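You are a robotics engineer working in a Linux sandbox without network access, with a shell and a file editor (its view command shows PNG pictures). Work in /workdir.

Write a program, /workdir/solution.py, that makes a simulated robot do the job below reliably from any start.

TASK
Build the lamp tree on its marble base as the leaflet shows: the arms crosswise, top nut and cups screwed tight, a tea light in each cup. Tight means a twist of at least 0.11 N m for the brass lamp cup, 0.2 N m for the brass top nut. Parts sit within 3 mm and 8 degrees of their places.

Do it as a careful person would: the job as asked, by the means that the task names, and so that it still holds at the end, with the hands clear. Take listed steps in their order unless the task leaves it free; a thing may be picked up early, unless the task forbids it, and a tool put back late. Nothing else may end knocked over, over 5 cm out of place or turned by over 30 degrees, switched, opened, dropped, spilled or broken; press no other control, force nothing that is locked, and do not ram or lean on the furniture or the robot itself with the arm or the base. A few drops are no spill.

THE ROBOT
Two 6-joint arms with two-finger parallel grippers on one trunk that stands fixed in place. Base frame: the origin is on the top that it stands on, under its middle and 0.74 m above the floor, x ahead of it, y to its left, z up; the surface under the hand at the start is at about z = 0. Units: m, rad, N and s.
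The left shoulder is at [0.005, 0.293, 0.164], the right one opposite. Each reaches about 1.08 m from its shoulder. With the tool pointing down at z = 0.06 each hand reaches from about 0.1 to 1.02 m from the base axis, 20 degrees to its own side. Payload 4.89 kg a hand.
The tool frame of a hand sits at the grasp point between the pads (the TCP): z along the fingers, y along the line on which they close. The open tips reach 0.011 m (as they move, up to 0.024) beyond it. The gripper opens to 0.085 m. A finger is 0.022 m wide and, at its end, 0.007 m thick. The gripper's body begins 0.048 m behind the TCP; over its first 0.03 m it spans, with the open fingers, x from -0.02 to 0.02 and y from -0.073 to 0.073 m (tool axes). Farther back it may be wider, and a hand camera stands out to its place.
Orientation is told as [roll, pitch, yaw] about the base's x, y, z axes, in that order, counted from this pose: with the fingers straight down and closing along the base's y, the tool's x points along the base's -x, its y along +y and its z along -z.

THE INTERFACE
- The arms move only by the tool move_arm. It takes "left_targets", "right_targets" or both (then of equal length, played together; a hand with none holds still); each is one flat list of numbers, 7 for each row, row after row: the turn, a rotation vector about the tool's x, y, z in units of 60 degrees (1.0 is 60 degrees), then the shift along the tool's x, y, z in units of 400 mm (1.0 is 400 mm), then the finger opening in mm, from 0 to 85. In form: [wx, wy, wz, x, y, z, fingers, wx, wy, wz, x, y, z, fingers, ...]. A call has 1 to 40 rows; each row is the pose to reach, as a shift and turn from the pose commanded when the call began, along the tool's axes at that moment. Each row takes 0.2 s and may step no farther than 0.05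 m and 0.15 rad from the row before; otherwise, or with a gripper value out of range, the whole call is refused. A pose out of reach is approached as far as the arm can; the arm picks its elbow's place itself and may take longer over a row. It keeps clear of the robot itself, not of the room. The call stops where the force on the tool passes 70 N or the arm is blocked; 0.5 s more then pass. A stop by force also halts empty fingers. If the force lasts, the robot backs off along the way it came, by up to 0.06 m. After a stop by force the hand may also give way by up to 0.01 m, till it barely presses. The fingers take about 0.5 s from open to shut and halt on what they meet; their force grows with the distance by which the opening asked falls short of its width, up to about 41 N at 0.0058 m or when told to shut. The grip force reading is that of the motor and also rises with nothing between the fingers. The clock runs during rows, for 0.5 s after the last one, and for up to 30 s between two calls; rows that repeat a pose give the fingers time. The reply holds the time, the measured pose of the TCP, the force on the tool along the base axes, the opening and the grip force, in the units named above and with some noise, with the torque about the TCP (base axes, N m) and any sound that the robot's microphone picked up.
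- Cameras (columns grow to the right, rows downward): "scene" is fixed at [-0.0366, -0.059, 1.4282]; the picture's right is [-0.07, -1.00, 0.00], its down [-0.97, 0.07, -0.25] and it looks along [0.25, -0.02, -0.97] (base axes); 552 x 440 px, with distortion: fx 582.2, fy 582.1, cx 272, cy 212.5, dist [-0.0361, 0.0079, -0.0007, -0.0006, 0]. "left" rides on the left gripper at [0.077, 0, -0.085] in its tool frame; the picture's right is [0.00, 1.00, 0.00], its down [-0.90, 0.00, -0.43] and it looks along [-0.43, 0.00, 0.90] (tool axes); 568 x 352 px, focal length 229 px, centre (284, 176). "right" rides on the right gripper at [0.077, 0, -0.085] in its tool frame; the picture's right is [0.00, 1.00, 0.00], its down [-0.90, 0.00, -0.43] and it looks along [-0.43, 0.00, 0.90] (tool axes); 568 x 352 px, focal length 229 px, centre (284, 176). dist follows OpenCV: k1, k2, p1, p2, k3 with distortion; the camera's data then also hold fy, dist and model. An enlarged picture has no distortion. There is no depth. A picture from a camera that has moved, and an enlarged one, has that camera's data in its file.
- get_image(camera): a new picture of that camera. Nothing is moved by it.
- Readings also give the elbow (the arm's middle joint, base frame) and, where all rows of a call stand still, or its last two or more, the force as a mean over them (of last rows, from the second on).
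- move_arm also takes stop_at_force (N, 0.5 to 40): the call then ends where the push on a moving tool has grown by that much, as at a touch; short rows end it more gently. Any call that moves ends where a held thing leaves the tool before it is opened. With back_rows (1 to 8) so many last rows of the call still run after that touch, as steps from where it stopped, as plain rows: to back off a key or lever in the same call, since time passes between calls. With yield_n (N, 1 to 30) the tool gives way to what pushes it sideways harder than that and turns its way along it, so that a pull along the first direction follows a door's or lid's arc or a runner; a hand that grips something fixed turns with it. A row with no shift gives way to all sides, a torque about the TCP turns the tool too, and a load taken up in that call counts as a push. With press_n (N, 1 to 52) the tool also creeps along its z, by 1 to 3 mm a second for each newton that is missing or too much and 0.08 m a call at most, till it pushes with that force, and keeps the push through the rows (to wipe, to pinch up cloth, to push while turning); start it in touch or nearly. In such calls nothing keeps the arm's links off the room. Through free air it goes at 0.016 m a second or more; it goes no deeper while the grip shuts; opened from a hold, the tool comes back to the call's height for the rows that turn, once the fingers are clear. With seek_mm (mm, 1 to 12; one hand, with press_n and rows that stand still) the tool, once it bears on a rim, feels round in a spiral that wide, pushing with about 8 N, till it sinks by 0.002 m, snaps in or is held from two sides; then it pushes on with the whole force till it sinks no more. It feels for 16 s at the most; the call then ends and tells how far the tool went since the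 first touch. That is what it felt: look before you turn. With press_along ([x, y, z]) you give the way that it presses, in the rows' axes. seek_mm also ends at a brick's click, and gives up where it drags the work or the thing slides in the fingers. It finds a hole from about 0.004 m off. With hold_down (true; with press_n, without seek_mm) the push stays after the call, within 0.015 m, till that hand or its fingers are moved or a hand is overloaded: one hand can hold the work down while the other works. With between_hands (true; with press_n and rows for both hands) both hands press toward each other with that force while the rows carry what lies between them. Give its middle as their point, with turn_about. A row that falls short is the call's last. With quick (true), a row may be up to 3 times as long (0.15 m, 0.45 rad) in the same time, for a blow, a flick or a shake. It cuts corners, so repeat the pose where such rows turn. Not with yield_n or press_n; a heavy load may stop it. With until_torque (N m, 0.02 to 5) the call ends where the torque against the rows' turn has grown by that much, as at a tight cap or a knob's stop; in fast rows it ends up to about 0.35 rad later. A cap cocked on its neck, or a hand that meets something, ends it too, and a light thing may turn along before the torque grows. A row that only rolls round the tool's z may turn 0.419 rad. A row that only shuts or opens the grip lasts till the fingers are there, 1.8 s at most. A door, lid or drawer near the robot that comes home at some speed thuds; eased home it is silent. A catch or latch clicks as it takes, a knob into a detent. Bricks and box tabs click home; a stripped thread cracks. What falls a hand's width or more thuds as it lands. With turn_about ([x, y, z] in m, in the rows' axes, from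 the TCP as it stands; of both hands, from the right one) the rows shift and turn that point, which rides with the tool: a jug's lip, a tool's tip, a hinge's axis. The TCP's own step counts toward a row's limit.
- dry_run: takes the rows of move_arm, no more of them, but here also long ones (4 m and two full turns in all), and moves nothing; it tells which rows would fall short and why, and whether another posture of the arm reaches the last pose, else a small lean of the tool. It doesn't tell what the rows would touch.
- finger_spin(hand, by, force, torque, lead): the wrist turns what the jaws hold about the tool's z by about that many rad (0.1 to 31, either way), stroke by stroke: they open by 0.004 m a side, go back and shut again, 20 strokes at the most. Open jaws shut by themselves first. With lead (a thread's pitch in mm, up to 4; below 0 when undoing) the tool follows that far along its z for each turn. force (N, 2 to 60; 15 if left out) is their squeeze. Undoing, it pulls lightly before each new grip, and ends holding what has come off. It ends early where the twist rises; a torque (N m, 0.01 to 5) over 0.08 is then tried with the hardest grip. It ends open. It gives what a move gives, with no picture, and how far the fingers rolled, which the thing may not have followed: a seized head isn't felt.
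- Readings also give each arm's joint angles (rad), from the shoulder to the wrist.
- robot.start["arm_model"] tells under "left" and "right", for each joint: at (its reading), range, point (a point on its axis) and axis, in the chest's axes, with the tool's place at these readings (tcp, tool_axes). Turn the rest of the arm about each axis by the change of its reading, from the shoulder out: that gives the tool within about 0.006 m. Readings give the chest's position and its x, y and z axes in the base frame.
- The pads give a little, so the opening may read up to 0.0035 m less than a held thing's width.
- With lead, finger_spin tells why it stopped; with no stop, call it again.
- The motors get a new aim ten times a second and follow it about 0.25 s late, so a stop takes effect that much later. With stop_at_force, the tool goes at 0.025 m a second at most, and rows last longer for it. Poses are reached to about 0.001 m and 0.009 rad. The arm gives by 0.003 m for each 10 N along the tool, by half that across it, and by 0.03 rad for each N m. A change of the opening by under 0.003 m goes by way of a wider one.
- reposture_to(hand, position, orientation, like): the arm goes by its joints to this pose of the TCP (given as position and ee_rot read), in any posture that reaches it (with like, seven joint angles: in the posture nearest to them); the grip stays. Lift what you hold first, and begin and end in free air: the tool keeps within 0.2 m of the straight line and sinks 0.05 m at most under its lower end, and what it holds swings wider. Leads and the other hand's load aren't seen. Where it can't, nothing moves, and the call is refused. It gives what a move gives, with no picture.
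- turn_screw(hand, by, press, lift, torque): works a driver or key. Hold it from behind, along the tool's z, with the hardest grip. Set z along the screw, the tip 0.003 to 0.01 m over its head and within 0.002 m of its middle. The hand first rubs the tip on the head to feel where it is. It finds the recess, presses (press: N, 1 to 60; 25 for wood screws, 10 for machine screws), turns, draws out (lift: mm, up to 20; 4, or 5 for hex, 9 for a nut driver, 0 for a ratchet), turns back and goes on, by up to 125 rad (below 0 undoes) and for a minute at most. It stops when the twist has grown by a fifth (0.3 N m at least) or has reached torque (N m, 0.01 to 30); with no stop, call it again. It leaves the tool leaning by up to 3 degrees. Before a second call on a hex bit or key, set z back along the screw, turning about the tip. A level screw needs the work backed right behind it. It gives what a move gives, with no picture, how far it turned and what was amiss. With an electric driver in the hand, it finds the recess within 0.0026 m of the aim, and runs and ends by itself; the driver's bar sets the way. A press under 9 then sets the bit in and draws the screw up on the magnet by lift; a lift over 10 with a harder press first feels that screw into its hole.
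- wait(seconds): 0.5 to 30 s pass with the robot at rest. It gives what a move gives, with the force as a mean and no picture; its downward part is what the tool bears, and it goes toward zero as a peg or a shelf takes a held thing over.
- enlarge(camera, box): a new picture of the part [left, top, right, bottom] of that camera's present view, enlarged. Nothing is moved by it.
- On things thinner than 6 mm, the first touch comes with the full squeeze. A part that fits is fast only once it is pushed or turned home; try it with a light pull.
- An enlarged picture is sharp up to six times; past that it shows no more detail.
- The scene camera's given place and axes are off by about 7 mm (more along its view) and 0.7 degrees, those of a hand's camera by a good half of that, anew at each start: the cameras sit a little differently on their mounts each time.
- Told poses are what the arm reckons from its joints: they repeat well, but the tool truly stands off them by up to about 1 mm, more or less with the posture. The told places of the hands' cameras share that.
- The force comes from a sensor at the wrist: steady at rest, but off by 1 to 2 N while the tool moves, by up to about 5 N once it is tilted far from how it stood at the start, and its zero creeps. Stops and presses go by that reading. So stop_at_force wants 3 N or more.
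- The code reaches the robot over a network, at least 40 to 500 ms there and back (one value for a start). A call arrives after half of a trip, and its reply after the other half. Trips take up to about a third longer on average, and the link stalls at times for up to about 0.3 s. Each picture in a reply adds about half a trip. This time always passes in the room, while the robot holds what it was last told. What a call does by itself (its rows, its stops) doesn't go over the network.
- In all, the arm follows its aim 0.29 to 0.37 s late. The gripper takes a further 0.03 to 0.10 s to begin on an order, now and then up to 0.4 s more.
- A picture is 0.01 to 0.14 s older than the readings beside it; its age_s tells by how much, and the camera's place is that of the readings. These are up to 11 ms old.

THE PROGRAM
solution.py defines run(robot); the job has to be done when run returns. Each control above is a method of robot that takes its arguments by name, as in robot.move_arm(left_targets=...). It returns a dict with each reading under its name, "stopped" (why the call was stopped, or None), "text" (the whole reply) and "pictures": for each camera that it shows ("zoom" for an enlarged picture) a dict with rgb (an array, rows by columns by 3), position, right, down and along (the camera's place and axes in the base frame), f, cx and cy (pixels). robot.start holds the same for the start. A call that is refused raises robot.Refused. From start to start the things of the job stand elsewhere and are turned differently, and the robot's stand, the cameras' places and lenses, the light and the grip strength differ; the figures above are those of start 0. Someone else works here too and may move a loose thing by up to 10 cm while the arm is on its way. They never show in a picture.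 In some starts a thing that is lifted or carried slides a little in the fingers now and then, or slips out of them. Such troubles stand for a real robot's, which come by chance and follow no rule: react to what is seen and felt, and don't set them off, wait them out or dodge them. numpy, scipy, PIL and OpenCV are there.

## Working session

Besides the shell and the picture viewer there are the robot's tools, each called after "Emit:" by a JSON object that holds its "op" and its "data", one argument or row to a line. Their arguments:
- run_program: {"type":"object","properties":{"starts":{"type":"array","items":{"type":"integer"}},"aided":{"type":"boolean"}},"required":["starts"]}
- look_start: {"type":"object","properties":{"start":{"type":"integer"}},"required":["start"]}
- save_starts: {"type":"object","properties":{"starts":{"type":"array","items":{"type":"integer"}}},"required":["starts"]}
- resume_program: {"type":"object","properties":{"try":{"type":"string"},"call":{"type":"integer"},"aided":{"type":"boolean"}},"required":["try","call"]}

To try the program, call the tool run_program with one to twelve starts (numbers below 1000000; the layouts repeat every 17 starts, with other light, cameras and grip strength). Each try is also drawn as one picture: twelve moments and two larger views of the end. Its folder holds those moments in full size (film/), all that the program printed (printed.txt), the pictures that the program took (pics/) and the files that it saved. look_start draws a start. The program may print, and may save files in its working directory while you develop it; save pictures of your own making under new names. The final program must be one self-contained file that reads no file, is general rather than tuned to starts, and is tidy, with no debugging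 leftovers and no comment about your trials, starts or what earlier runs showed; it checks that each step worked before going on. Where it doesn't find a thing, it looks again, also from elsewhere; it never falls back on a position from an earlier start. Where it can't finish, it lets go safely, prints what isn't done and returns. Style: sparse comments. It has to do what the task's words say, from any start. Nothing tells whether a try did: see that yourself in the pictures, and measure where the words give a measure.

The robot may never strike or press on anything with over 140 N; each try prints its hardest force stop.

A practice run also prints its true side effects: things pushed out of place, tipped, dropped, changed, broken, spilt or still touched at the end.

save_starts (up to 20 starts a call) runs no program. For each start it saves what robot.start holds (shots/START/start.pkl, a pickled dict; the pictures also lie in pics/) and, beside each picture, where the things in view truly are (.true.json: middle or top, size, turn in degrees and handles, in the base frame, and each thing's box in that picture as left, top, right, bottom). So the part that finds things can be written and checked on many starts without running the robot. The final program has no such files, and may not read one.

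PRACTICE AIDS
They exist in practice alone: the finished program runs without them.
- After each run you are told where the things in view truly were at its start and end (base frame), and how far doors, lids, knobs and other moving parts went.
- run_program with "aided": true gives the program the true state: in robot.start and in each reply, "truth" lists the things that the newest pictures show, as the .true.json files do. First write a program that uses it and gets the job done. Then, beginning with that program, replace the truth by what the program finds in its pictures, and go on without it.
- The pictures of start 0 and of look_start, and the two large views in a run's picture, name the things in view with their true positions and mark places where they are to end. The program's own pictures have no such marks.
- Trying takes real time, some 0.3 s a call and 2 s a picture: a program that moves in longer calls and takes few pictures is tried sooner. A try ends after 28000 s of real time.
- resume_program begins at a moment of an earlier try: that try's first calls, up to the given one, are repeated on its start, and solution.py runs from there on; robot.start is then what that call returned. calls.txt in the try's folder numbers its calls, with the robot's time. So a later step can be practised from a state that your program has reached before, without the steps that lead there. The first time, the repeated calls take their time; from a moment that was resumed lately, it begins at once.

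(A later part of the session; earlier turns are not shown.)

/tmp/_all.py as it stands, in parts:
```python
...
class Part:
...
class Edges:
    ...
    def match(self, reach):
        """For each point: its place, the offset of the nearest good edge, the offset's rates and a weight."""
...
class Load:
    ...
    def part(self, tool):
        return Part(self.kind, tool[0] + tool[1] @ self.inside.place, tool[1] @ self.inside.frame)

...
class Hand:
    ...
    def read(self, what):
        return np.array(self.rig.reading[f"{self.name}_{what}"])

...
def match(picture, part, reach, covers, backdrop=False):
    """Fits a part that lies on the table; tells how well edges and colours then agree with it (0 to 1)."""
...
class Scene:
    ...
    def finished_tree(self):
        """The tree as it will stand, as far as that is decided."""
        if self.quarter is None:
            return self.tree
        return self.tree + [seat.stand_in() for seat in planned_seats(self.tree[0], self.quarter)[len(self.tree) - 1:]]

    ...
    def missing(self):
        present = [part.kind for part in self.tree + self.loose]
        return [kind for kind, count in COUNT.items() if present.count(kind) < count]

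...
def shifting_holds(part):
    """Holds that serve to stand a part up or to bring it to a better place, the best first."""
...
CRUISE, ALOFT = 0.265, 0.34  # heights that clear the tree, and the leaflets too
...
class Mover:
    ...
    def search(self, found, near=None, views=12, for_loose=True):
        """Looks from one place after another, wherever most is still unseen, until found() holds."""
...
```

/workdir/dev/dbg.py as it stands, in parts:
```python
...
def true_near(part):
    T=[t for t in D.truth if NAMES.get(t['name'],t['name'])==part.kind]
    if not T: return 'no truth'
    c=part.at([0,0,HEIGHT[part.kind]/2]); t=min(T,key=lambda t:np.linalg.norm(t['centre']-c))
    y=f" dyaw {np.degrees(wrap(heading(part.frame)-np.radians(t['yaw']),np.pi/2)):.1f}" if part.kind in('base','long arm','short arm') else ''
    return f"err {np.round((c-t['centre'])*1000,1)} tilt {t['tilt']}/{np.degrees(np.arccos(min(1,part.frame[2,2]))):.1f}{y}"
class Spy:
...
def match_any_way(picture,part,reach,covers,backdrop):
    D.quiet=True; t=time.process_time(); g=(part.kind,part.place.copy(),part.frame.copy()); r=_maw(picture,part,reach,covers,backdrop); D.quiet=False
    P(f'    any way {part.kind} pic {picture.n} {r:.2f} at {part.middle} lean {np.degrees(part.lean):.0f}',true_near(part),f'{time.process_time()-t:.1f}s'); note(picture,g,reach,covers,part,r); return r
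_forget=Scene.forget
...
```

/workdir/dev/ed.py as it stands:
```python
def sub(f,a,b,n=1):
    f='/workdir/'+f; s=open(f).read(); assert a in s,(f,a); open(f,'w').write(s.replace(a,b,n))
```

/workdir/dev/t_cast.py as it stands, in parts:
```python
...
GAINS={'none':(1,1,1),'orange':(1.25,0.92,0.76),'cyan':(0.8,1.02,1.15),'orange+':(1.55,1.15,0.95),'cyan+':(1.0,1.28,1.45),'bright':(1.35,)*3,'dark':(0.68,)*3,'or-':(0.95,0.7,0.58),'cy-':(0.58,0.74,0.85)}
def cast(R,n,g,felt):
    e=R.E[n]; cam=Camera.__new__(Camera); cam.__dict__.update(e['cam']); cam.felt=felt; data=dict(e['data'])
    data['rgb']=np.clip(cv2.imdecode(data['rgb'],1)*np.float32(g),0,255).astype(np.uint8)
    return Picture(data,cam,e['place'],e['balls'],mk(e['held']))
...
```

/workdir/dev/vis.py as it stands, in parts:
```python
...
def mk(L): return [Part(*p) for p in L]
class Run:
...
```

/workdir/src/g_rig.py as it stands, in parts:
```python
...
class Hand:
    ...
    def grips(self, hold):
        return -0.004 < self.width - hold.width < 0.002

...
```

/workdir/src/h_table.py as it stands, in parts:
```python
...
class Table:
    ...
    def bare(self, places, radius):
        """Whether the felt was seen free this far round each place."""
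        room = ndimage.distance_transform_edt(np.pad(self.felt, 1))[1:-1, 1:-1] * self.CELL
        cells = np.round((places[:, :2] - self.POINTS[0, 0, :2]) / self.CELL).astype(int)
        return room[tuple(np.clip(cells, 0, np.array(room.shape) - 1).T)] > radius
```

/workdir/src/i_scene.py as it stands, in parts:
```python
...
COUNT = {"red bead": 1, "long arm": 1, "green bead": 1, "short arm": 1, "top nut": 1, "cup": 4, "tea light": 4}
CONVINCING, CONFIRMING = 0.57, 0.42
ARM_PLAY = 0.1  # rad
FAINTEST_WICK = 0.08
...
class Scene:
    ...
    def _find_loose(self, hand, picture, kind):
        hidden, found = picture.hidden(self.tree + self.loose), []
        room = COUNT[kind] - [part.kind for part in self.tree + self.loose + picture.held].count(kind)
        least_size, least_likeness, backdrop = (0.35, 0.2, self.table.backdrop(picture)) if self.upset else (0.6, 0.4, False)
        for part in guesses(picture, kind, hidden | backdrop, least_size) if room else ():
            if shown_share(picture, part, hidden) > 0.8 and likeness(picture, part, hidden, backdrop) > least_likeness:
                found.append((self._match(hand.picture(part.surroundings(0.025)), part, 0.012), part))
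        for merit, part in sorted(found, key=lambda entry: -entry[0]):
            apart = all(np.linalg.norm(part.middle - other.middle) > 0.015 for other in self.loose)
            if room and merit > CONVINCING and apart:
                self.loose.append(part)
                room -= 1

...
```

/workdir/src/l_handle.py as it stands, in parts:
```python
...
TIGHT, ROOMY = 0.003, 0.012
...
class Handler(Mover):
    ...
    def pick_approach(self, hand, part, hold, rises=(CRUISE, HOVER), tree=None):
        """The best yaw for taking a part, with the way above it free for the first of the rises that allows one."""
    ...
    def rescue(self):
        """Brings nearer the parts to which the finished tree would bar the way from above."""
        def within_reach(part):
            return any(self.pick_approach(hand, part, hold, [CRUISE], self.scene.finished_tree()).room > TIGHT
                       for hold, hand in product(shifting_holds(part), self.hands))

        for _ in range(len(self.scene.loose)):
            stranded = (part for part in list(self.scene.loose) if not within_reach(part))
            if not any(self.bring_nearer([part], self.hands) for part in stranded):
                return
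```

View /tmp/cov.png

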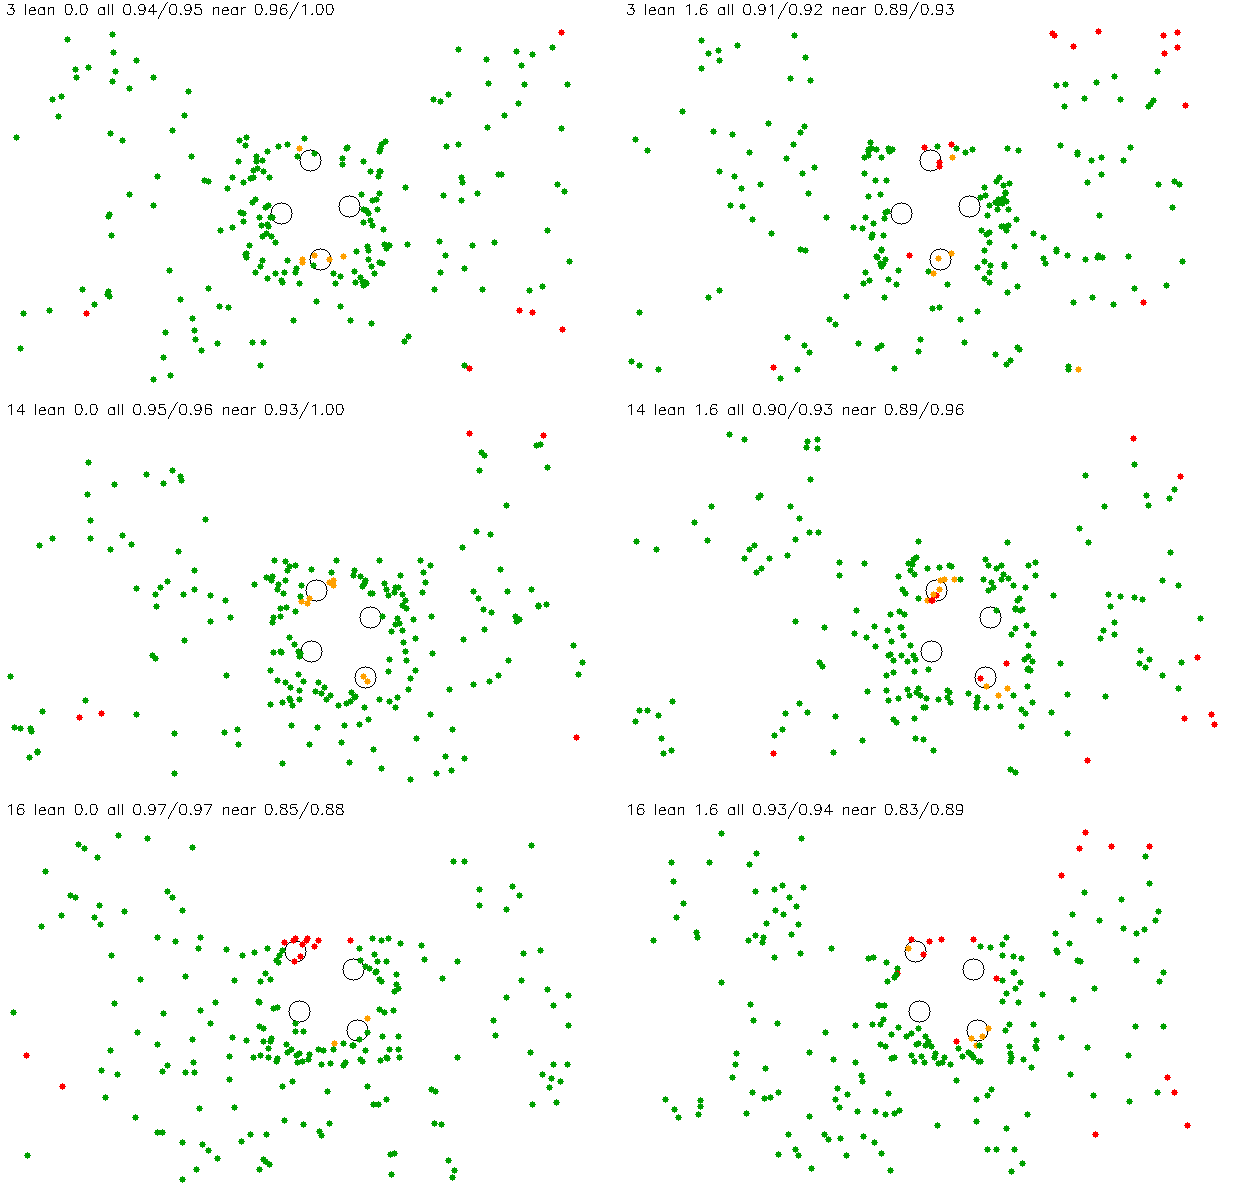

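```bash
cd /workdir && python - <<'E'
import sys; sys.path.insert(0,'dev')
from ed import sub
sub('src/l_handle.py','''        """Brings nearer the parts to which the finished tree would bar the way from above."""
        def within_reach(part):
            return any(self.pick_approach(hand, part, hold, [CRUISE], self.scene.finished_tree()).room > TIGHT
                       for hold, hand in product(shifting_holds(part), self.hands))

        for _ in range(len(self.scene.loose)):
            stranded = (part for part in list(self.scene.loose) if not within_reach(part))
''','''        """Finds the parts that went astray; brings nearer those to which the finished tree would bar the way."""
        scene = self.scene

        def within_reach(part):
            return any(self.pick_approach(hand, part, hold, [CRUISE], scene.finished_tree()).room > TIGHT
                       for hold, hand in product(shifting_holds(part), self.hands))

        for kind, place in list(scene.last_seen.items()):
            self.search(lambda: kind not in scene.missing(), place, views=3)
        for _ in range(len(scene.loose)):
            stranded = (part for part in list(scene.loose) if not within_reach(part))
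''')
sub('dev/dbg.py','np.arccos(min(1,part.frame[2,2]))','part.lean')
E
grep -n "TROUBLE\|any way top nut\|any way red" runs/046_start1/trace.txt runs/046_start14/trace.txt | cut -c1-230 | head -40; grep -n " T after" runs/046_start1/trace.txt runs/046_start14/trace.txt | head -8
```

```text
runs/046_start1/trace.txt:84:[ 446.3 c271 p63] TROUBLE the top nut slipped out of the fingers ['step', 'mount', 'put', 'aim', 'travel', '_move', 'go', 'send'] [('left', array([ 0.2971, -0.0648,  0.265 , -0.52  ,  0.006 ]), 0.0), (
runs/046_start1/trace.txt:86:[ 462.2 c280 p67]     any way top nut pic 67 0.53 at [0.2483 0.5988 0.0113] lean 102 err [-65.7 498.8   0.3] tilt 102/102.0 1.4s
runs/046_start1/trace.txt:87:[ 462.2 c281 p68]     any way top nut pic 68 0.45 at [0.2596 0.4552 0.023 ] lean 0 err [-54.4 355.2  12. ] tilt 102/0.0 1.8s
runs/046_start1/trace.txt:88:[ 462.2 c282 p69]     any way top nut pic 69 0.44 at [0.26   0.5223 0.023 ] lean 0 err [-54.  422.3  12. ] tilt 102/0.0 1.9s
runs/046_start1/trace.txt:89:[ 490.3 c293 p72]     any way top nut pic 72 0.38 at [0.2575 0.5976 0.023 ] lean 0 err [-56.5 497.6  12. ] tilt 102/0.0 2.3s
runs/046_start1/trace.txt:90:[ 490.3 c294 p73]     any way top nut pic 73 0.58 at [0.2515 0.5324 0.023 ] lean 0 err [-62.5 432.4  12. ] tilt 102/0.0 1.5s
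runs/046_start1/trace.txt:91:[ 507.9 c301 p75]     any way top nut pic 75 0.53 at [0.256  0.5275 0.023 ] lean 0 err [-58.  427.5  12. ] tilt 102/0.0 1.9s
runs/046_start1/trace.txt:92:[ 512.8 c304 p76]     any way top nut pic 76 0.51 at [0.2566 0.5278 0.023 ] lean 0 err [-57.4 427.8  12. ] tilt 102/0.0 1.8s
runs/046_start1/trace.txt:94:[ 524.4 c309 p76] TROUBLE the fingers missed the top nut ['step', 'mount', 'fetch', 'bring_nearer', 'pick'] [('left', array([ 0.2576,  0.5289,  0.0294,  0.7806, -0.298 ]), 0.0332), ('right', array([ 0.
runs/046_start1/trace.txt:96:[ 545.3 c316 p79]     any way top nut pic 79 0.43 at [0.2566 0.4601 0.023 ] lean 0 err [-57.4 360.1  12. ] tilt 102/0.0 1.8s
runs/046_start1/trace.txt:97:[ 545.3 c317 p80]     any way top nut pic 80 0.89 at [0.3119 0.0984 0.0113] lean 102 err [-2.1 -1.6  0.3] tilt 102/102.0 1.8s
runs/046_start1/trace.txt:99:[ 545.3 c317 p80] TROUBLE no hand can get at the top nut ['step', 'mount', 'fetch'] [('left', array([ 0.331 ,  0.4706,  0.3798, -1.6965, -0.296 ]), 0.0425), ('right', array([ 0.3302, -0.3198,  0.5504, 
runs/046_start1/trace.txt:101:[ 560.1 c323 p83]     any way top nut pic 83 0.45 at [0.2596 0.591  0.023 ] lean 0 err [-54.4 491.   12. ] tilt 102/0.0 1.6s
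runs/046_start1/trace.txt:102:[ 560.1 c324 p84]     any way top nut pic 84 0.37 at [0.2575 0.4554 0.023 ] lean 0 err [-56.5 355.4  12. ] tilt 102/0.0 1.7s
runs/046_start1/trace.txt:103:[ 560.1 c325 p85]     any way top nut pic 85 0.47 at [0.2618 0.5218 0.023 ] lean 0 err [-52.2 421.8  12. ] tilt 102/0.0 2.0s
runs/046_start1/trace.txt:104:[ 560.1 c326 p86]     any way top nut pic 86 0.82 at [0.3143 0.0997 0.0113] lean 102 err [ 0.3 -0.3  0.3] tilt 102/102.0 1.5s
runs/046_start1/trace.txt:105:[ 582.2 c334 p88]     any way top nut pic 88 0.95 at [0.3139 0.101  0.0113] lean 102 err [-0.1  1.   0.3] tilt 102/102.0 2.1s
runs/046_start1/trace.txt:111:[ 640.3 c366 p92]     any way top nut pic 92 0.00 at [0.3329 0.162  0.023 ] lean 0 err [-56.1 -79.    0. ] tilt 0/0.0 2.3s
runs/046_start1/trace.txt:113:[ 653.9 c372 p94]     any way top nut pic 94 0.46 at [0.2622 0.591  0.023 ] lean 0 err [-126.8  350.     0. ] tilt 0/0.0 2.0s
runs/046_start1/trace.txt:114:[ 653.9 c373 p95]     any way top nut pic 95 0.98 at [0.3894 0.241  0.023 ] lean 0 err [ 0.4  0.  -0. ] tilt 0/0.0 2.2s
runs/046_start1/trace.txt:115:[ 653.9 c374 p96]     any way top nut pic 96 0.49 at [0.264  0.5228 0.023 ] lean 0 err [-125.   281.8    0. ] tilt 0/0.0 1.9s
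runs/046_start1/trace.txt:116:[ 669.4 c380 p98]     any way top nut pic 98 0.93 at [0.3884 0.2413 0.023 ] lean 0 err [-0.6  0.3  0. ] tilt 0/0.0 1.4s
runs/046_start1/trace.txt:157:[ 930.0 c527 p121] TROUBLE the cup is not in its place ['step', 'mount'] [('left', array([ 0.3312,  0.4796,  0.5511, -0.004 , -0.004 ]), 0.0548), ('right', array([ 0.3132,  0.0749,  0.1706, -1.703 , -
runs/046_start1/trace.txt:199:[1110.0 c633 p146] TROUBLE the place of the cup was not found ['step', 'mount', 'put', 'aim'] [('left', array([ 0.33  ,  0.4802,  0.5496, -0.002 , -0.    ]), 0.0548), ('right', array([ 0.3442,  0.1076
runs/046_start1/trace.txt:255:[1232.3 c707 p171] TROUBLE the place of the cup was not found ['step', 'mount', 'put', 'aim'] [('left', array([ 0.33  ,  0.4802,  0.5496, -0.002 , -0.    ]), 0.0636), ('right', array([ 0.3445,  0.1084
runs/046_start1/trace.txt:291:[1319.8 c759 p190] TROUBLE the place of the cup was not found ['step', 'mount', 'put', 'aim'] [('left', array([ 0.33  ,  0.4802,  0.5496, -0.002 , -0.    ]), 0.0728), ('right', array([ 0.3437,  0.1075
runs/046_start1/trace.txt:347:[1443.2 c834 p215] TROUBLE the place of the cup was not found ['step', 'mount', 'put', 'aim'] [('left', array([ 0.33  ,  0.4803,  0.5495, -0.002 , -0.    ]), 0.0816), ('right', array([ 0.3442,  0.1081
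runs/046_start14/trace.txt:40:[ 141.7 c91 p36] TROUBLE the red bead slipped out of the fingers ['step', 'mount', 'put', 'aim', 'come_over_tree', 'travel', '_move', 'go', 'send'] [('left', array([ 0.4719,  0.0891,  0.2739,  1.0489,
runs/046_start14/trace.txt:42:[ 148.8 c97 p39]     any way red bead pic 39 0.81 at [0.3112 0.0406 0.0207] lean 68 err [-0.8  0.6 -0.3] tilt 68/68.2 6.0s
runs/046_start14/trace.txt:43:[ 170.3 c106 p41]     any way red bead pic 41 0.91 at [0.312  0.0406 0.0207] lean 68 err [-0.   0.6 -0.3] tilt 68/68.2 5.3s
runs/046_start14/trace.txt:45:[ 185.2 c111 p41] TROUBLE the fingers missed the red bead ['step', 'mount', 'fetch', 'bring_nearer', 'pick'] [('left', array([ 0.3119,  0.0402,  0.0405, -0.984 ,  0.007 ]), 0.0441), ('right', array([ 
runs/046_start14/trace.txt:47:[ 202.7 c118 p44]     any way red bead pic 44 0.86 at [0.3111 0.0407 0.0207] lean 68 err [-0.9  0.7 -0.3] tilt 68/68.2 4.0s
runs/046_start14/trace.txt:48:[ 216.9 c125 p46]     any way red bead pic 46 0.90 at [0.3121 0.0406 0.0207] lean 68 err [ 0.1  0.6 -0.3] tilt 68/68.2 4.5s
runs/046_start14/trace.txt:50:[ 236.6 c135 p46] TROUBLE the fingers missed the red bead ['step', 'mount', 'fetch', 'bring_nearer', 'pick'] [('left', array([ 0.3127,  0.04  ,  0.0401, -1.004 ,  0.002 ]), 0.0441), ('right', array([ 
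runs/046_start14/trace.txt:52:[ 254.1 c142 p49]     any way red bead pic 49 0.87 at [0.3117 0.0408 0.0207] lean 68 err [-1.3 -0.2  0.7] tilt 68/68.2 5.5s
runs/046_start14/trace.txt:53:[ 269.3 c149 p51]     any way red bead pic 51 0.91 at [0.3127 0.0411 0.0207] lean 68 err [-0.3  0.1  0.7] tilt 68/68.2 4.6s
runs/046_start14/trace.txt:60:[ 327.6 c179 p55]     any way red bead pic 55 0.53 at [0.4175 0.046  0.02  ] lean 0 err [-0.5  0.  -0. ] tilt 97/0.0 3.6s
runs/046_start14/trace.txt:61:[ 342.0 c185 p57]     any way red bead pic 57 0.30 at [0.3294 0.4621 0.02  ] lean 0 err [-88.6 416.1  -0. ] tilt 97/0.0 4.9s
runs/046_start14/trace.txt:62:[ 342.0 c186 p58]     any way red bead pic 58 0.26 at [0.3289 0.5318 0.02  ] lean 0 err [-89.1 485.8  -0. ] tilt 97/0.0 4.7s
runs/046_start14/trace.txt:63:[ 342.0 c187 p59]     any way red bead pic 59 0.29 at [0.3291 0.3969 0.02  ] lean 0 err [-88.9 350.9  -0. ] tilt 97/0.0 3.8s
runs/046_start1/trace.txt:85:[ 447.7 c273 p64]    T after brass top nut [0.314, 0.1, 0.011] tilt 102 yaw 175.0
runs/046_start1/trace.txt:95:[ 536.2 c312 p77]    T after brass top nut [0.314, 0.1, 0.011] tilt 102 yaw 175.0
runs/046_start1/trace.txt:100:[ 552.2 c319 p81]    T after brass top nut [0.314, 0.1, 0.011] tilt 102 yaw 175.0
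runs/046_start1/trace.txt:158:[ 938.0 c531 p122]    T after brass lamp cup [0.311, 0.068, 0.103] tilt 29 yaw -134.0
runs/046_start1/trace.txt:200:[1117.4 c636 p147]    T after brass lamp cup [0.311, 0.068, 0.103] tilt 29 yaw -134.0
runs/046_start1/trace.txt:201:[1117.4 c636 p147]    T after brass lamp cup [0.343, 0.108, 0.246] tilt 0 yaw -12.0
runs/046_start1/trace.txt:256:[1239.9 c710 p172]    T after brass lamp cup [0.311, 0.068, 0.103] tilt 29 yaw -134.0
runs/046_start1/trace.txt:257:[1239.9 c710 p172]    T after brass lamp cup [0.344, 0.108, 0.246] tilt 0 yaw -12.0
```

```bash
cd /workdir && python - <<'E'
import sys; sys.path.insert(0,'dev')
from ed import sub
sub('src/g_rig.py','return -0.004 < self.width - hold.width < 0.002','return -0.004 < self.width - hold.width < (0.008 if hold.spin else 0.002)')
sub('src/h_table.py','''        cells = np.round((places[:, :2] - self.POINTS[0, 0, :2]) / self.CELL).astype(int)
        return room[tuple(np.clip(cells, 0, np.array(room.shape) - 1).T)] > radius
''','''        return room[self._cells(places)] > radius

    def foreign(self, place):
        """Whether neither felt nor a part has ever been seen there."""
        return not (self.felt[self._cells(place)] or self.explained[self._cells(place)])

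    def _cells(self, places):
        cells = np.round((places[..., :2] - self.POINTS[0, 0, :2]) / self.CELL).astype(int)
        return tuple(np.clip(cells, 0, np.array(self.felt.shape) - 1).T)
''')
sub('src/i_scene.py','''            if room and merit > CONVINCING and apart:
''','''            doubtful = self.upset and self.table.foreign(part.middle)
            if room and merit > CONVINCING + 0.15 * doubtful and apart:
''')
E
grep -h "any way\|match " runs/04[56]*/trace.txt | grep -v "no truth" | python -c "
import sys,re,numpy as np,collections
T=collections.defaultdict(list)
for l in sys.stdin:
    m=re.search(r'(any way|match) (.*) pic \d+ ([\d.]+) at .* err \[(.*?)\]',l)
    if not m: continue
    e=np.linalg.norm(np.array(m[4].split(),float)); T[m[1],m[2],e<8].append(float(m[3]))
for k in sorted(T):
    v=np.sort(T[k]); print(k,len(v),v[:6] if k[2] else v[-6:])
"; dev/mk.sh dev/dbg.py dev/r2.py
```

```text
('any way', 'cup', np.False_) 257 [0.36 0.37 0.38 0.39 0.4  0.4 ]
('any way', 'cup', np.True_) 58 [0.65 0.81 0.81 0.84 0.85 0.85]
('any way', 'green bead', np.True_) 4 [0.71 0.77 0.78 0.78]
('any way', 'long arm', np.True_) 4 [0.84 0.87 0.88 0.89]
('any way', 'red bead', np.False_) 6 [0.26 0.28 0.29 0.3  0.3  0.31]
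('any way', 'red bead', np.True_) 16 [0.52 0.53 0.55 0.55 0.58 0.64]
('any way', 'short arm', np.False_) 2 [0.08 0.1 ]
('any way', 'short arm', np.True_) 18 [0.4  0.42 0.43 0.43 0.44 0.46]
('any way', 'tea light', np.False_) 144 [0.47 0.48 0.5  0.5  0.5  0.52]
('any way', 'tea light', np.True_) 49 [0.65 0.69 0.69 0.7  0.7  0.7 ]
('any way', 'top nut', np.False_) 21 [0.49 0.51 0.53 0.53 0.56 0.58]
('any way', 'top nut', np.True_) 20 [0.81 0.82 0.82 0.82 0.83 0.84]
('match', 'cup', np.False_) 13 [0.28 0.29 0.3  0.3  0.3  0.31]
('match', 'cup', np.True_) 65 [0.81 0.83 0.83 0.84 0.84 0.84]
('match', 'green bead', np.True_) 20 [0.64 0.67 0.73 0.74 0.75 0.75]
('match', 'long arm', np.True_) 20 [0.78 0.81 0.82 0.82 0.83 0.83]
('match', 'red bead', np.False_) 13 [0.34 0.34 0.35 0.35 0.36 0.37]
('match', 'red bead', np.True_) 23 [0.81 0.82 0.82 0.82 0.83 0.83]
('match', 'short arm', np.False_) 1 [0.12]
('match', 'short arm', np.True_) 20 [0.75 0.79 0.82 0.82 0.84 0.84]
('match', 'tea light', np.False_) 18 [0.19 0.2  0.21 0.23 0.3  0.39]
('match', 'tea light', np.True_) 52 [0.63 0.63 0.67 0.67 0.69 0.69]
('match', 'top nut', np.False_) 24 [0.46 0.46 0.47 0.48 0.48 0.52]
('match', 'top nut', np.True_) 21 [0.81 0.84 0.86 0.86 0.87 0.88]
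```

```bash
cd /workdir && grep -h "match top nut" runs/03[3-9]*/trace.txt runs/04*/trace.txt | sed -E 's/.*pic [0-9]+ ([0-9.]+) at.*/\1/' | sort -n | uniq -c | awk '{printf "%s:%s ",$2,$1}'; echo; grep "match top nut" runs/03[3-9]*/trace.txt runs/04*/trace.txt | grep -E "pic [0-9]+ 0\.(5[2-9]|6|7)" | cut -c1-150; sed -n 1,40p dev/t_cast3.py
```

```text
0.00:1 0.10:1 0.20:1 0.32:1 0.33:2 0.34:3 0.35:6 0.36:7 0.37:11 0.38:6 0.39:6 0.40:10 0.41:9 0.42:4 0.43:6 0.44:8 0.45:13 0.46:12 0.47:7 0.48:5 0.50:3 0.52:1 0.81:3 0.83:1 0.84:3 0.86:10 0.87:4 0.88:12 0.89:13 0.90:7 0.91:11 0.92:18 0.93:8 0.94:9 0.95:2 0.96:2 0.97:1 0.98:2 
runs/046_start1/trace.txt:[  82.4 c49 p16]     match top nut pic 16 0.52 at [0.2599 0.592  0.    ] err [ 31.9 500.    0. ] tilt 0/0.0
exec(open('dev/t_cast.py').read().split('stats=')[0])
wrong=[];fill=[];rng=np.random.default_rng(0)
for name in sys.argv[1:]:
    R=Run(name); firsts=[n for n,e in R.E.items() if e['cam']['felt'] is None and e['data']['f']<240][:2]
    G={g:GAINS[g] for g in('none','bright','orange+','dark','cyan+')}
    felts={g:[] for g in G}
    for g,v in G.items():
        for n in firsts: p=cast(R,n,v,None); p.colours; felts[g].append(p.camera.felt)
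    for n,e in R.E.items():
        if e['cam']['felt'] is None: continue
        c=int(np.argmin([np.linalg.norm(f-e['cam']['felt']) for f in felts['none']]))
        for m in [m for m in e.get('matches',[]) if m['merit']>0.6 and m['reach']==0.008]:
            p=cast(R,n,G['none'],felts['none'][c]); true=Part(*m['after'])
            for k in range(2):
                t=true.copy(); a=rng.uniform(0,7); t.place=t.place+rng.uniform(0.008,0.02)*np.array([np.cos(a),np.sin(a),0]); s=t.place.copy()
                merit=match(p,t,0.008,mk(m['covers'])); err=np.linalg.norm(t.place-true.place)
                if err>0.003: wrong.append((round(float(merit),2),t.kind,round(float(err*1000)),round(float(np.linalg.norm(t.place-s)*1000))))
        for f in e['fits']:
            d=list(f['doubt'])
            if len(f['after'])==1 and d[0] in(0.002,0.004) and d[2]>=0.004 and f['support']>0.5 and f['pivot'] is None:
                for g,v in G.items():
                    p=cast(R,n,v,felts[g][c]); fill.append((round(float(filling(p,Part(*f['after'][0]),p.hidden())),2),g,f['after'][0][0],name[-2:],n))
wrong.sort(reverse=True); print(len(wrong),wrong[:14]); print([w for w in wrong if w[3]<=4][:8]); print(len(fill),sorted(fill)[:14])
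```

```bash
cd /workdir && cat dev/t_cast.py; export MALLOC_TRIM_THRESHOLD_=2000000000 MALLOC_MMAP_THRESHOLD_=2000000000 OMP_NUM_THREADS=1; cat > /tmp/nut.py <<'E'
exec(open('dev/t_cast.py').read().split('stats=')[0])
out={}
for name in sys.argv[1:]:
    R=Run(name); firsts=[n for n,e in R.E.items() if e['cam']['felt'] is None and e['data']['f']<240][:2]
    felts={g:[] for g in GAINS}
    for g,v in GAINS.items():
        for n in firsts: p=cast(R,n,v,None); p.colours; felts[g].append(p.camera.felt)
    for n,e in R.E.items():
        if e['cam']['felt'] is None: continue
        c=int(np.argmin([np.linalg.norm(f-e['cam']['felt']) for f in felts['none']]))
        for m in [m for m in e.get('matches',[]) if m['before'][0]=='top nut' and m['reach']==0.012 and m['merit']>0.42 and m['after'][2][2,2]>.9]:
            for g,v in GAINS.items():
                out.setdefault((g,m['merit']>0.7),[]).append(round(float(match(cast(R,n,v,felts[g][c]),Part(*m['before']),0.012,mk(m['covers']))),2))
for g in GAINS: print(g,'true',sorted(out[g,True])[:4],'false',sorted(out[g,False])[-4:])
E
time python /tmp/nut.py $(cd runs; ls -d 045_* 046_*)
```

```text
exec(open('dev/vis.py').read())
import sys
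GAINS={'none':(1,1,1),'orange':(1.25,0.92,0.76),'cyan':(0.8,1.02,1.15),'orange+':(1.55,1.15,0.95),'cyan+':(1.0,1.28,1.45),'bright':(1.35,)*3,'dark':(0.68,)*3,'or-':(0.95,0.7,0.58),'cy-':(0.58,0.74,0.85)}
def cast(R,n,g,felt):
    e=R.E[n]; cam=Camera.__new__(Camera); cam.__dict__.update(e['cam']); cam.felt=felt; data=dict(e['data'])
    data['rgb']=np.clip(cv2.imdecode(data['rgb'],1)*np.float32(g),0,255).astype(np.uint8)
    return Picture(data,cam,e['place'],e['balls'],mk(e['held']))
stats={g:Counter() for g in GAINS}; worst={g:[] for g in GAINS}
for name in sys.argv[1:]:
    R=Run(name); firsts=[n for n,e in R.E.items() if e['cam']['felt'] is None and e['data']['f']<240][:2]
    felts={g:[] for g in GAINS}
    for g,v in GAINS.items():
        for n in firsts: p=cast(R,n,v,None); p.colours; felts[g].append(p.camera.felt)
    for n,e in R.E.items():
        if e['cam']['felt'] is None: continue
        c=int(np.argmin([np.linalg.norm(f-e['cam']['felt']) for f in felts['none']]))
        ms=[m for m in e.get('matches',[]) if m['merit']>0.6]
        if not ms: continue
        P={g:cast(R,n,v,felts[g][c]) for g,v in GAINS.items()}; p0=cast(R,n,(1,1,1),e['cam']['felt'])
        for m in ms:
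            part=Part(*m['after']); hid=p0.hidden(mk(m['covers'])); l0=likeness(p0,part,hid)
            for g,p in P.items():
                merit=m['merit']*(likeness(p,part,hid)/l0)**0.75
                stats[g][part.kind,merit>CONVINCING]+=1
                if merit<=CONVINCING: worst[g].append((name,n,part.kind,round(float(merit),2)))
for g in GAINS:
    print(g,{k:f"{stats[g][k,False]}/{stats[g][k,False]+stats[g][k,True]}" for k in COUNT},worst[g][:3])
none true [0.81, 0.81, 0.84, 0.86] false [0.49, 0.49, 0.52, 0.57]
orange true [0.77, 0.79, 0.82, 0.84] false [0.47, 0.47, 0.5, 0.56]
cyan true [0.81, 0.83, 0.84, 0.85] false [0.49, 0.5, 0.52, 0.58]
orange+ true [0.76, 0.79, 0.82, 0.84] false [0.46, 0.47, 0.47, 0.48]
cyan+ true [0.8, 0.82, 0.84, 0.86] false [0.49, 0.49, 0.52, 0.59]
bright true [0.8, 0.8, 0.84, 0.86] false [0.48, 0.48, 0.49, 0.51]
dark true [0.81, 0.82, 0.84, 0.85] false [0.5, 0.5, 0.52, 0.57]
or- true [0.79, 0.81, 0.82, 0.84] false [0.49, 0.49, 0.52, 0.57]
cy- true [0.82, 0.83, 0.85, 0.85] false [0.5, 0.5, 0.54, 0.58]
real	3m15.592s
user	3m13.832s
sys	0m1.123s
```

```bash
cd /workdir && grep "any way tea light" runs/046*/trace.txt | python -c "
import sys,re,numpy as np
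for l in sys.stdin:
    m=re.search(r'pic \d+ ([\d.]+) at .* err \[(.*?)\]',l)
    if m and float(m[1])>0.36 and np.linalg.norm(np.array(m[2].split(),float))>8: print(l[:170].rstrip())
"
```

```text
runs/046_start14/trace.txt:[2016.7 c1181 p253]     any way tea light pic 253 0.47 at [0.4342 0.8902 0.019 ] lean 90 err [ 14.2 815.2  10. ] tilt 0/90.0 2.4s
runs/046_start16/trace.txt:[1357.0 c860 p175]     any way tea light pic 175 0.39 at [ 0.6702 -0.2379  0.0191] lean 90 err [125.2 100.1  10.1] tilt 0/90.0 2.4s
runs/046_start16/trace.txt:[1517.3 c948 p200]     any way tea light pic 200 0.50 at [0.3297 0.5867 0.0191] lean 90 err [-158.3  560.7  -91.9] tilt 0/90.0 2.8s
runs/046_start16/trace.txt:[1541.7 c963 p212]     any way tea light pic 212 0.41 at [0.4368 0.996  0.0191] lean 90 err [-51.2 970.  -91.9] tilt 0/90.0 2.4s
runs/046_start16/trace.txt:[1647.3 c1014 p244]     any way tea light pic 244 0.48 at [0.2358 1.0587 0.0191] lean 90 err [-252.2 1032.7  -91.9] tilt 0/90.0 2.0s
runs/046_start16/trace.txt:[1647.3 c1015 p245]     any way tea light pic 245 0.44 at [0.4371 0.9919 0.0191] lean 90 err [-50.9 965.9 -91.9] tilt 0/90.0 2.2s
runs/046_start16/trace.txt:[1748.5 c1059 p274]     any way tea light pic 274 0.50 at [0.2356 1.0588 0.0191] lean 90 err [-252.4 1032.8  -91.9] tilt 0/90.0 2.4s
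runs/046_start16/trace.txt:[1748.5 c1060 p275]     any way tea light pic 275 0.44 at [0.4368 0.9915 0.019 ] lean 90 err [-51.2 965.5 -92. ] tilt 0/90.0 2.1s
runs/046_start16/trace.txt:[1784.6 c1075 p286]     any way tea light pic 286 0.42 at [0.4121 0.458  0.019 ] lean 90 err [-75.9 432.  -92. ] tilt 0/90.0 1.9s
runs/046_start16/trace.txt:[1863.4 c1115 p310]     any way tea light pic 310 0.43 at [0.4368 0.9924 0.019 ] lean 90 err [-51.2 966.4 -92. ] tilt 0/90.0 2.3s
runs/046_start5/trace.txt:[ 872.1 c615 p126]     any way tea light pic 126 0.50 at [ 0.6257 -0.2112  0.0191] lean 90 err [ 99.7 -71.2   0.1] tilt 90/90.0 1.6s
runs/046_start5/trace.txt:[ 872.1 c616 p127]     any way tea light pic 127 0.45 at [ 0.5638 -0.2049  0.0191] lean 90 err [ 37.8 -64.9   0.1] tilt 90/90.0 1.8s
runs/046_start5/trace.txt:[ 872.1 c617 p128]     any way tea light pic 128 0.52 at [ 0.5534 -0.2037  0.0191] lean 90 err [ 27.4 -63.7   0.1] tilt 90/90.0 1.8s
runs/046_start5/trace.txt:[ 940.1 c661 p139]     any way tea light pic 139 0.37 at [ 0.5528 -0.194   0.0089] lean 180 err [ 26.8 -54.  -10.1] tilt 90/180.0 1.9s
runs/046_start521/trace.txt:[ 163.3 c114 p41]     any way tea light pic 41 0.39 at [0.2895 0.5956 0.009 ] lean 180 err [136.5 694.6  -0. ] tilt 0/180.0 2.2s
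runs/046_start521/trace.txt:[ 226.3 c155 p50]     any way tea light pic 50 0.40 at [0.2945 0.4565 0.019 ] lean 90 err [141.5 555.5  10. ] tilt 0/90.0 1.6s
runs/046_start80/trace.txt:[ 491.4 c287 p68]     any way tea light pic 68 0.38 at [0.4616 0.3242 0.009 ] lean 180 err [ 30.6 649.2  -0. ] tilt 0/180.0 1.8s
runs/046_start80/trace.txt:[ 491.4 c288 p69]     any way tea light pic 69 0.45 at [0.4115 0.2047 0.019 ] lean 90 err [-19.5 529.7  10. ] tilt 0/90.0 1.6s
```

```bash
cd /workdir && python - <<'E'
import sys; sys.path.insert(0,'dev')
from ed import sub
sub('src/i_scene.py','''CONVINCING, CONFIRMING = 0.57, 0.42
''','''CONVINCING = {**dict.fromkeys(COUNT, 0.57), "top nut": 0.67}  # other small yellow things resemble the nut
CONFIRMING = 0.42
''')
sub('src/i_scene.py','merit > CONVINCING + 0.15','merit > CONVINCING[kind] + 0.15')
E
grep -n CONVINCING src/*.py; dev/mk.sh dev/dbg.py dev/r2.py; python -m pyflakes solution.py 2>&1 | head; python -c "
import os; os.chdir('/tmp'); import importlib.util as u; s=u.spec_from_file_location('s','/workdir/solution.py'); m=u.module_from_spec(s); s.loader.exec_module(m); print('ok')"
```

```text
src/i_scene.py:6:CONVINCING = {**dict.fromkeys(COUNT, 0.57), "top nut": 0.67}  # other small yellow things resemble the nut
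src/i_scene.py:137:            if room and merit > CONVINCING[kind] + 0.15 * doubtful and apart:
python3.13: No module named pyflakes
ok
```

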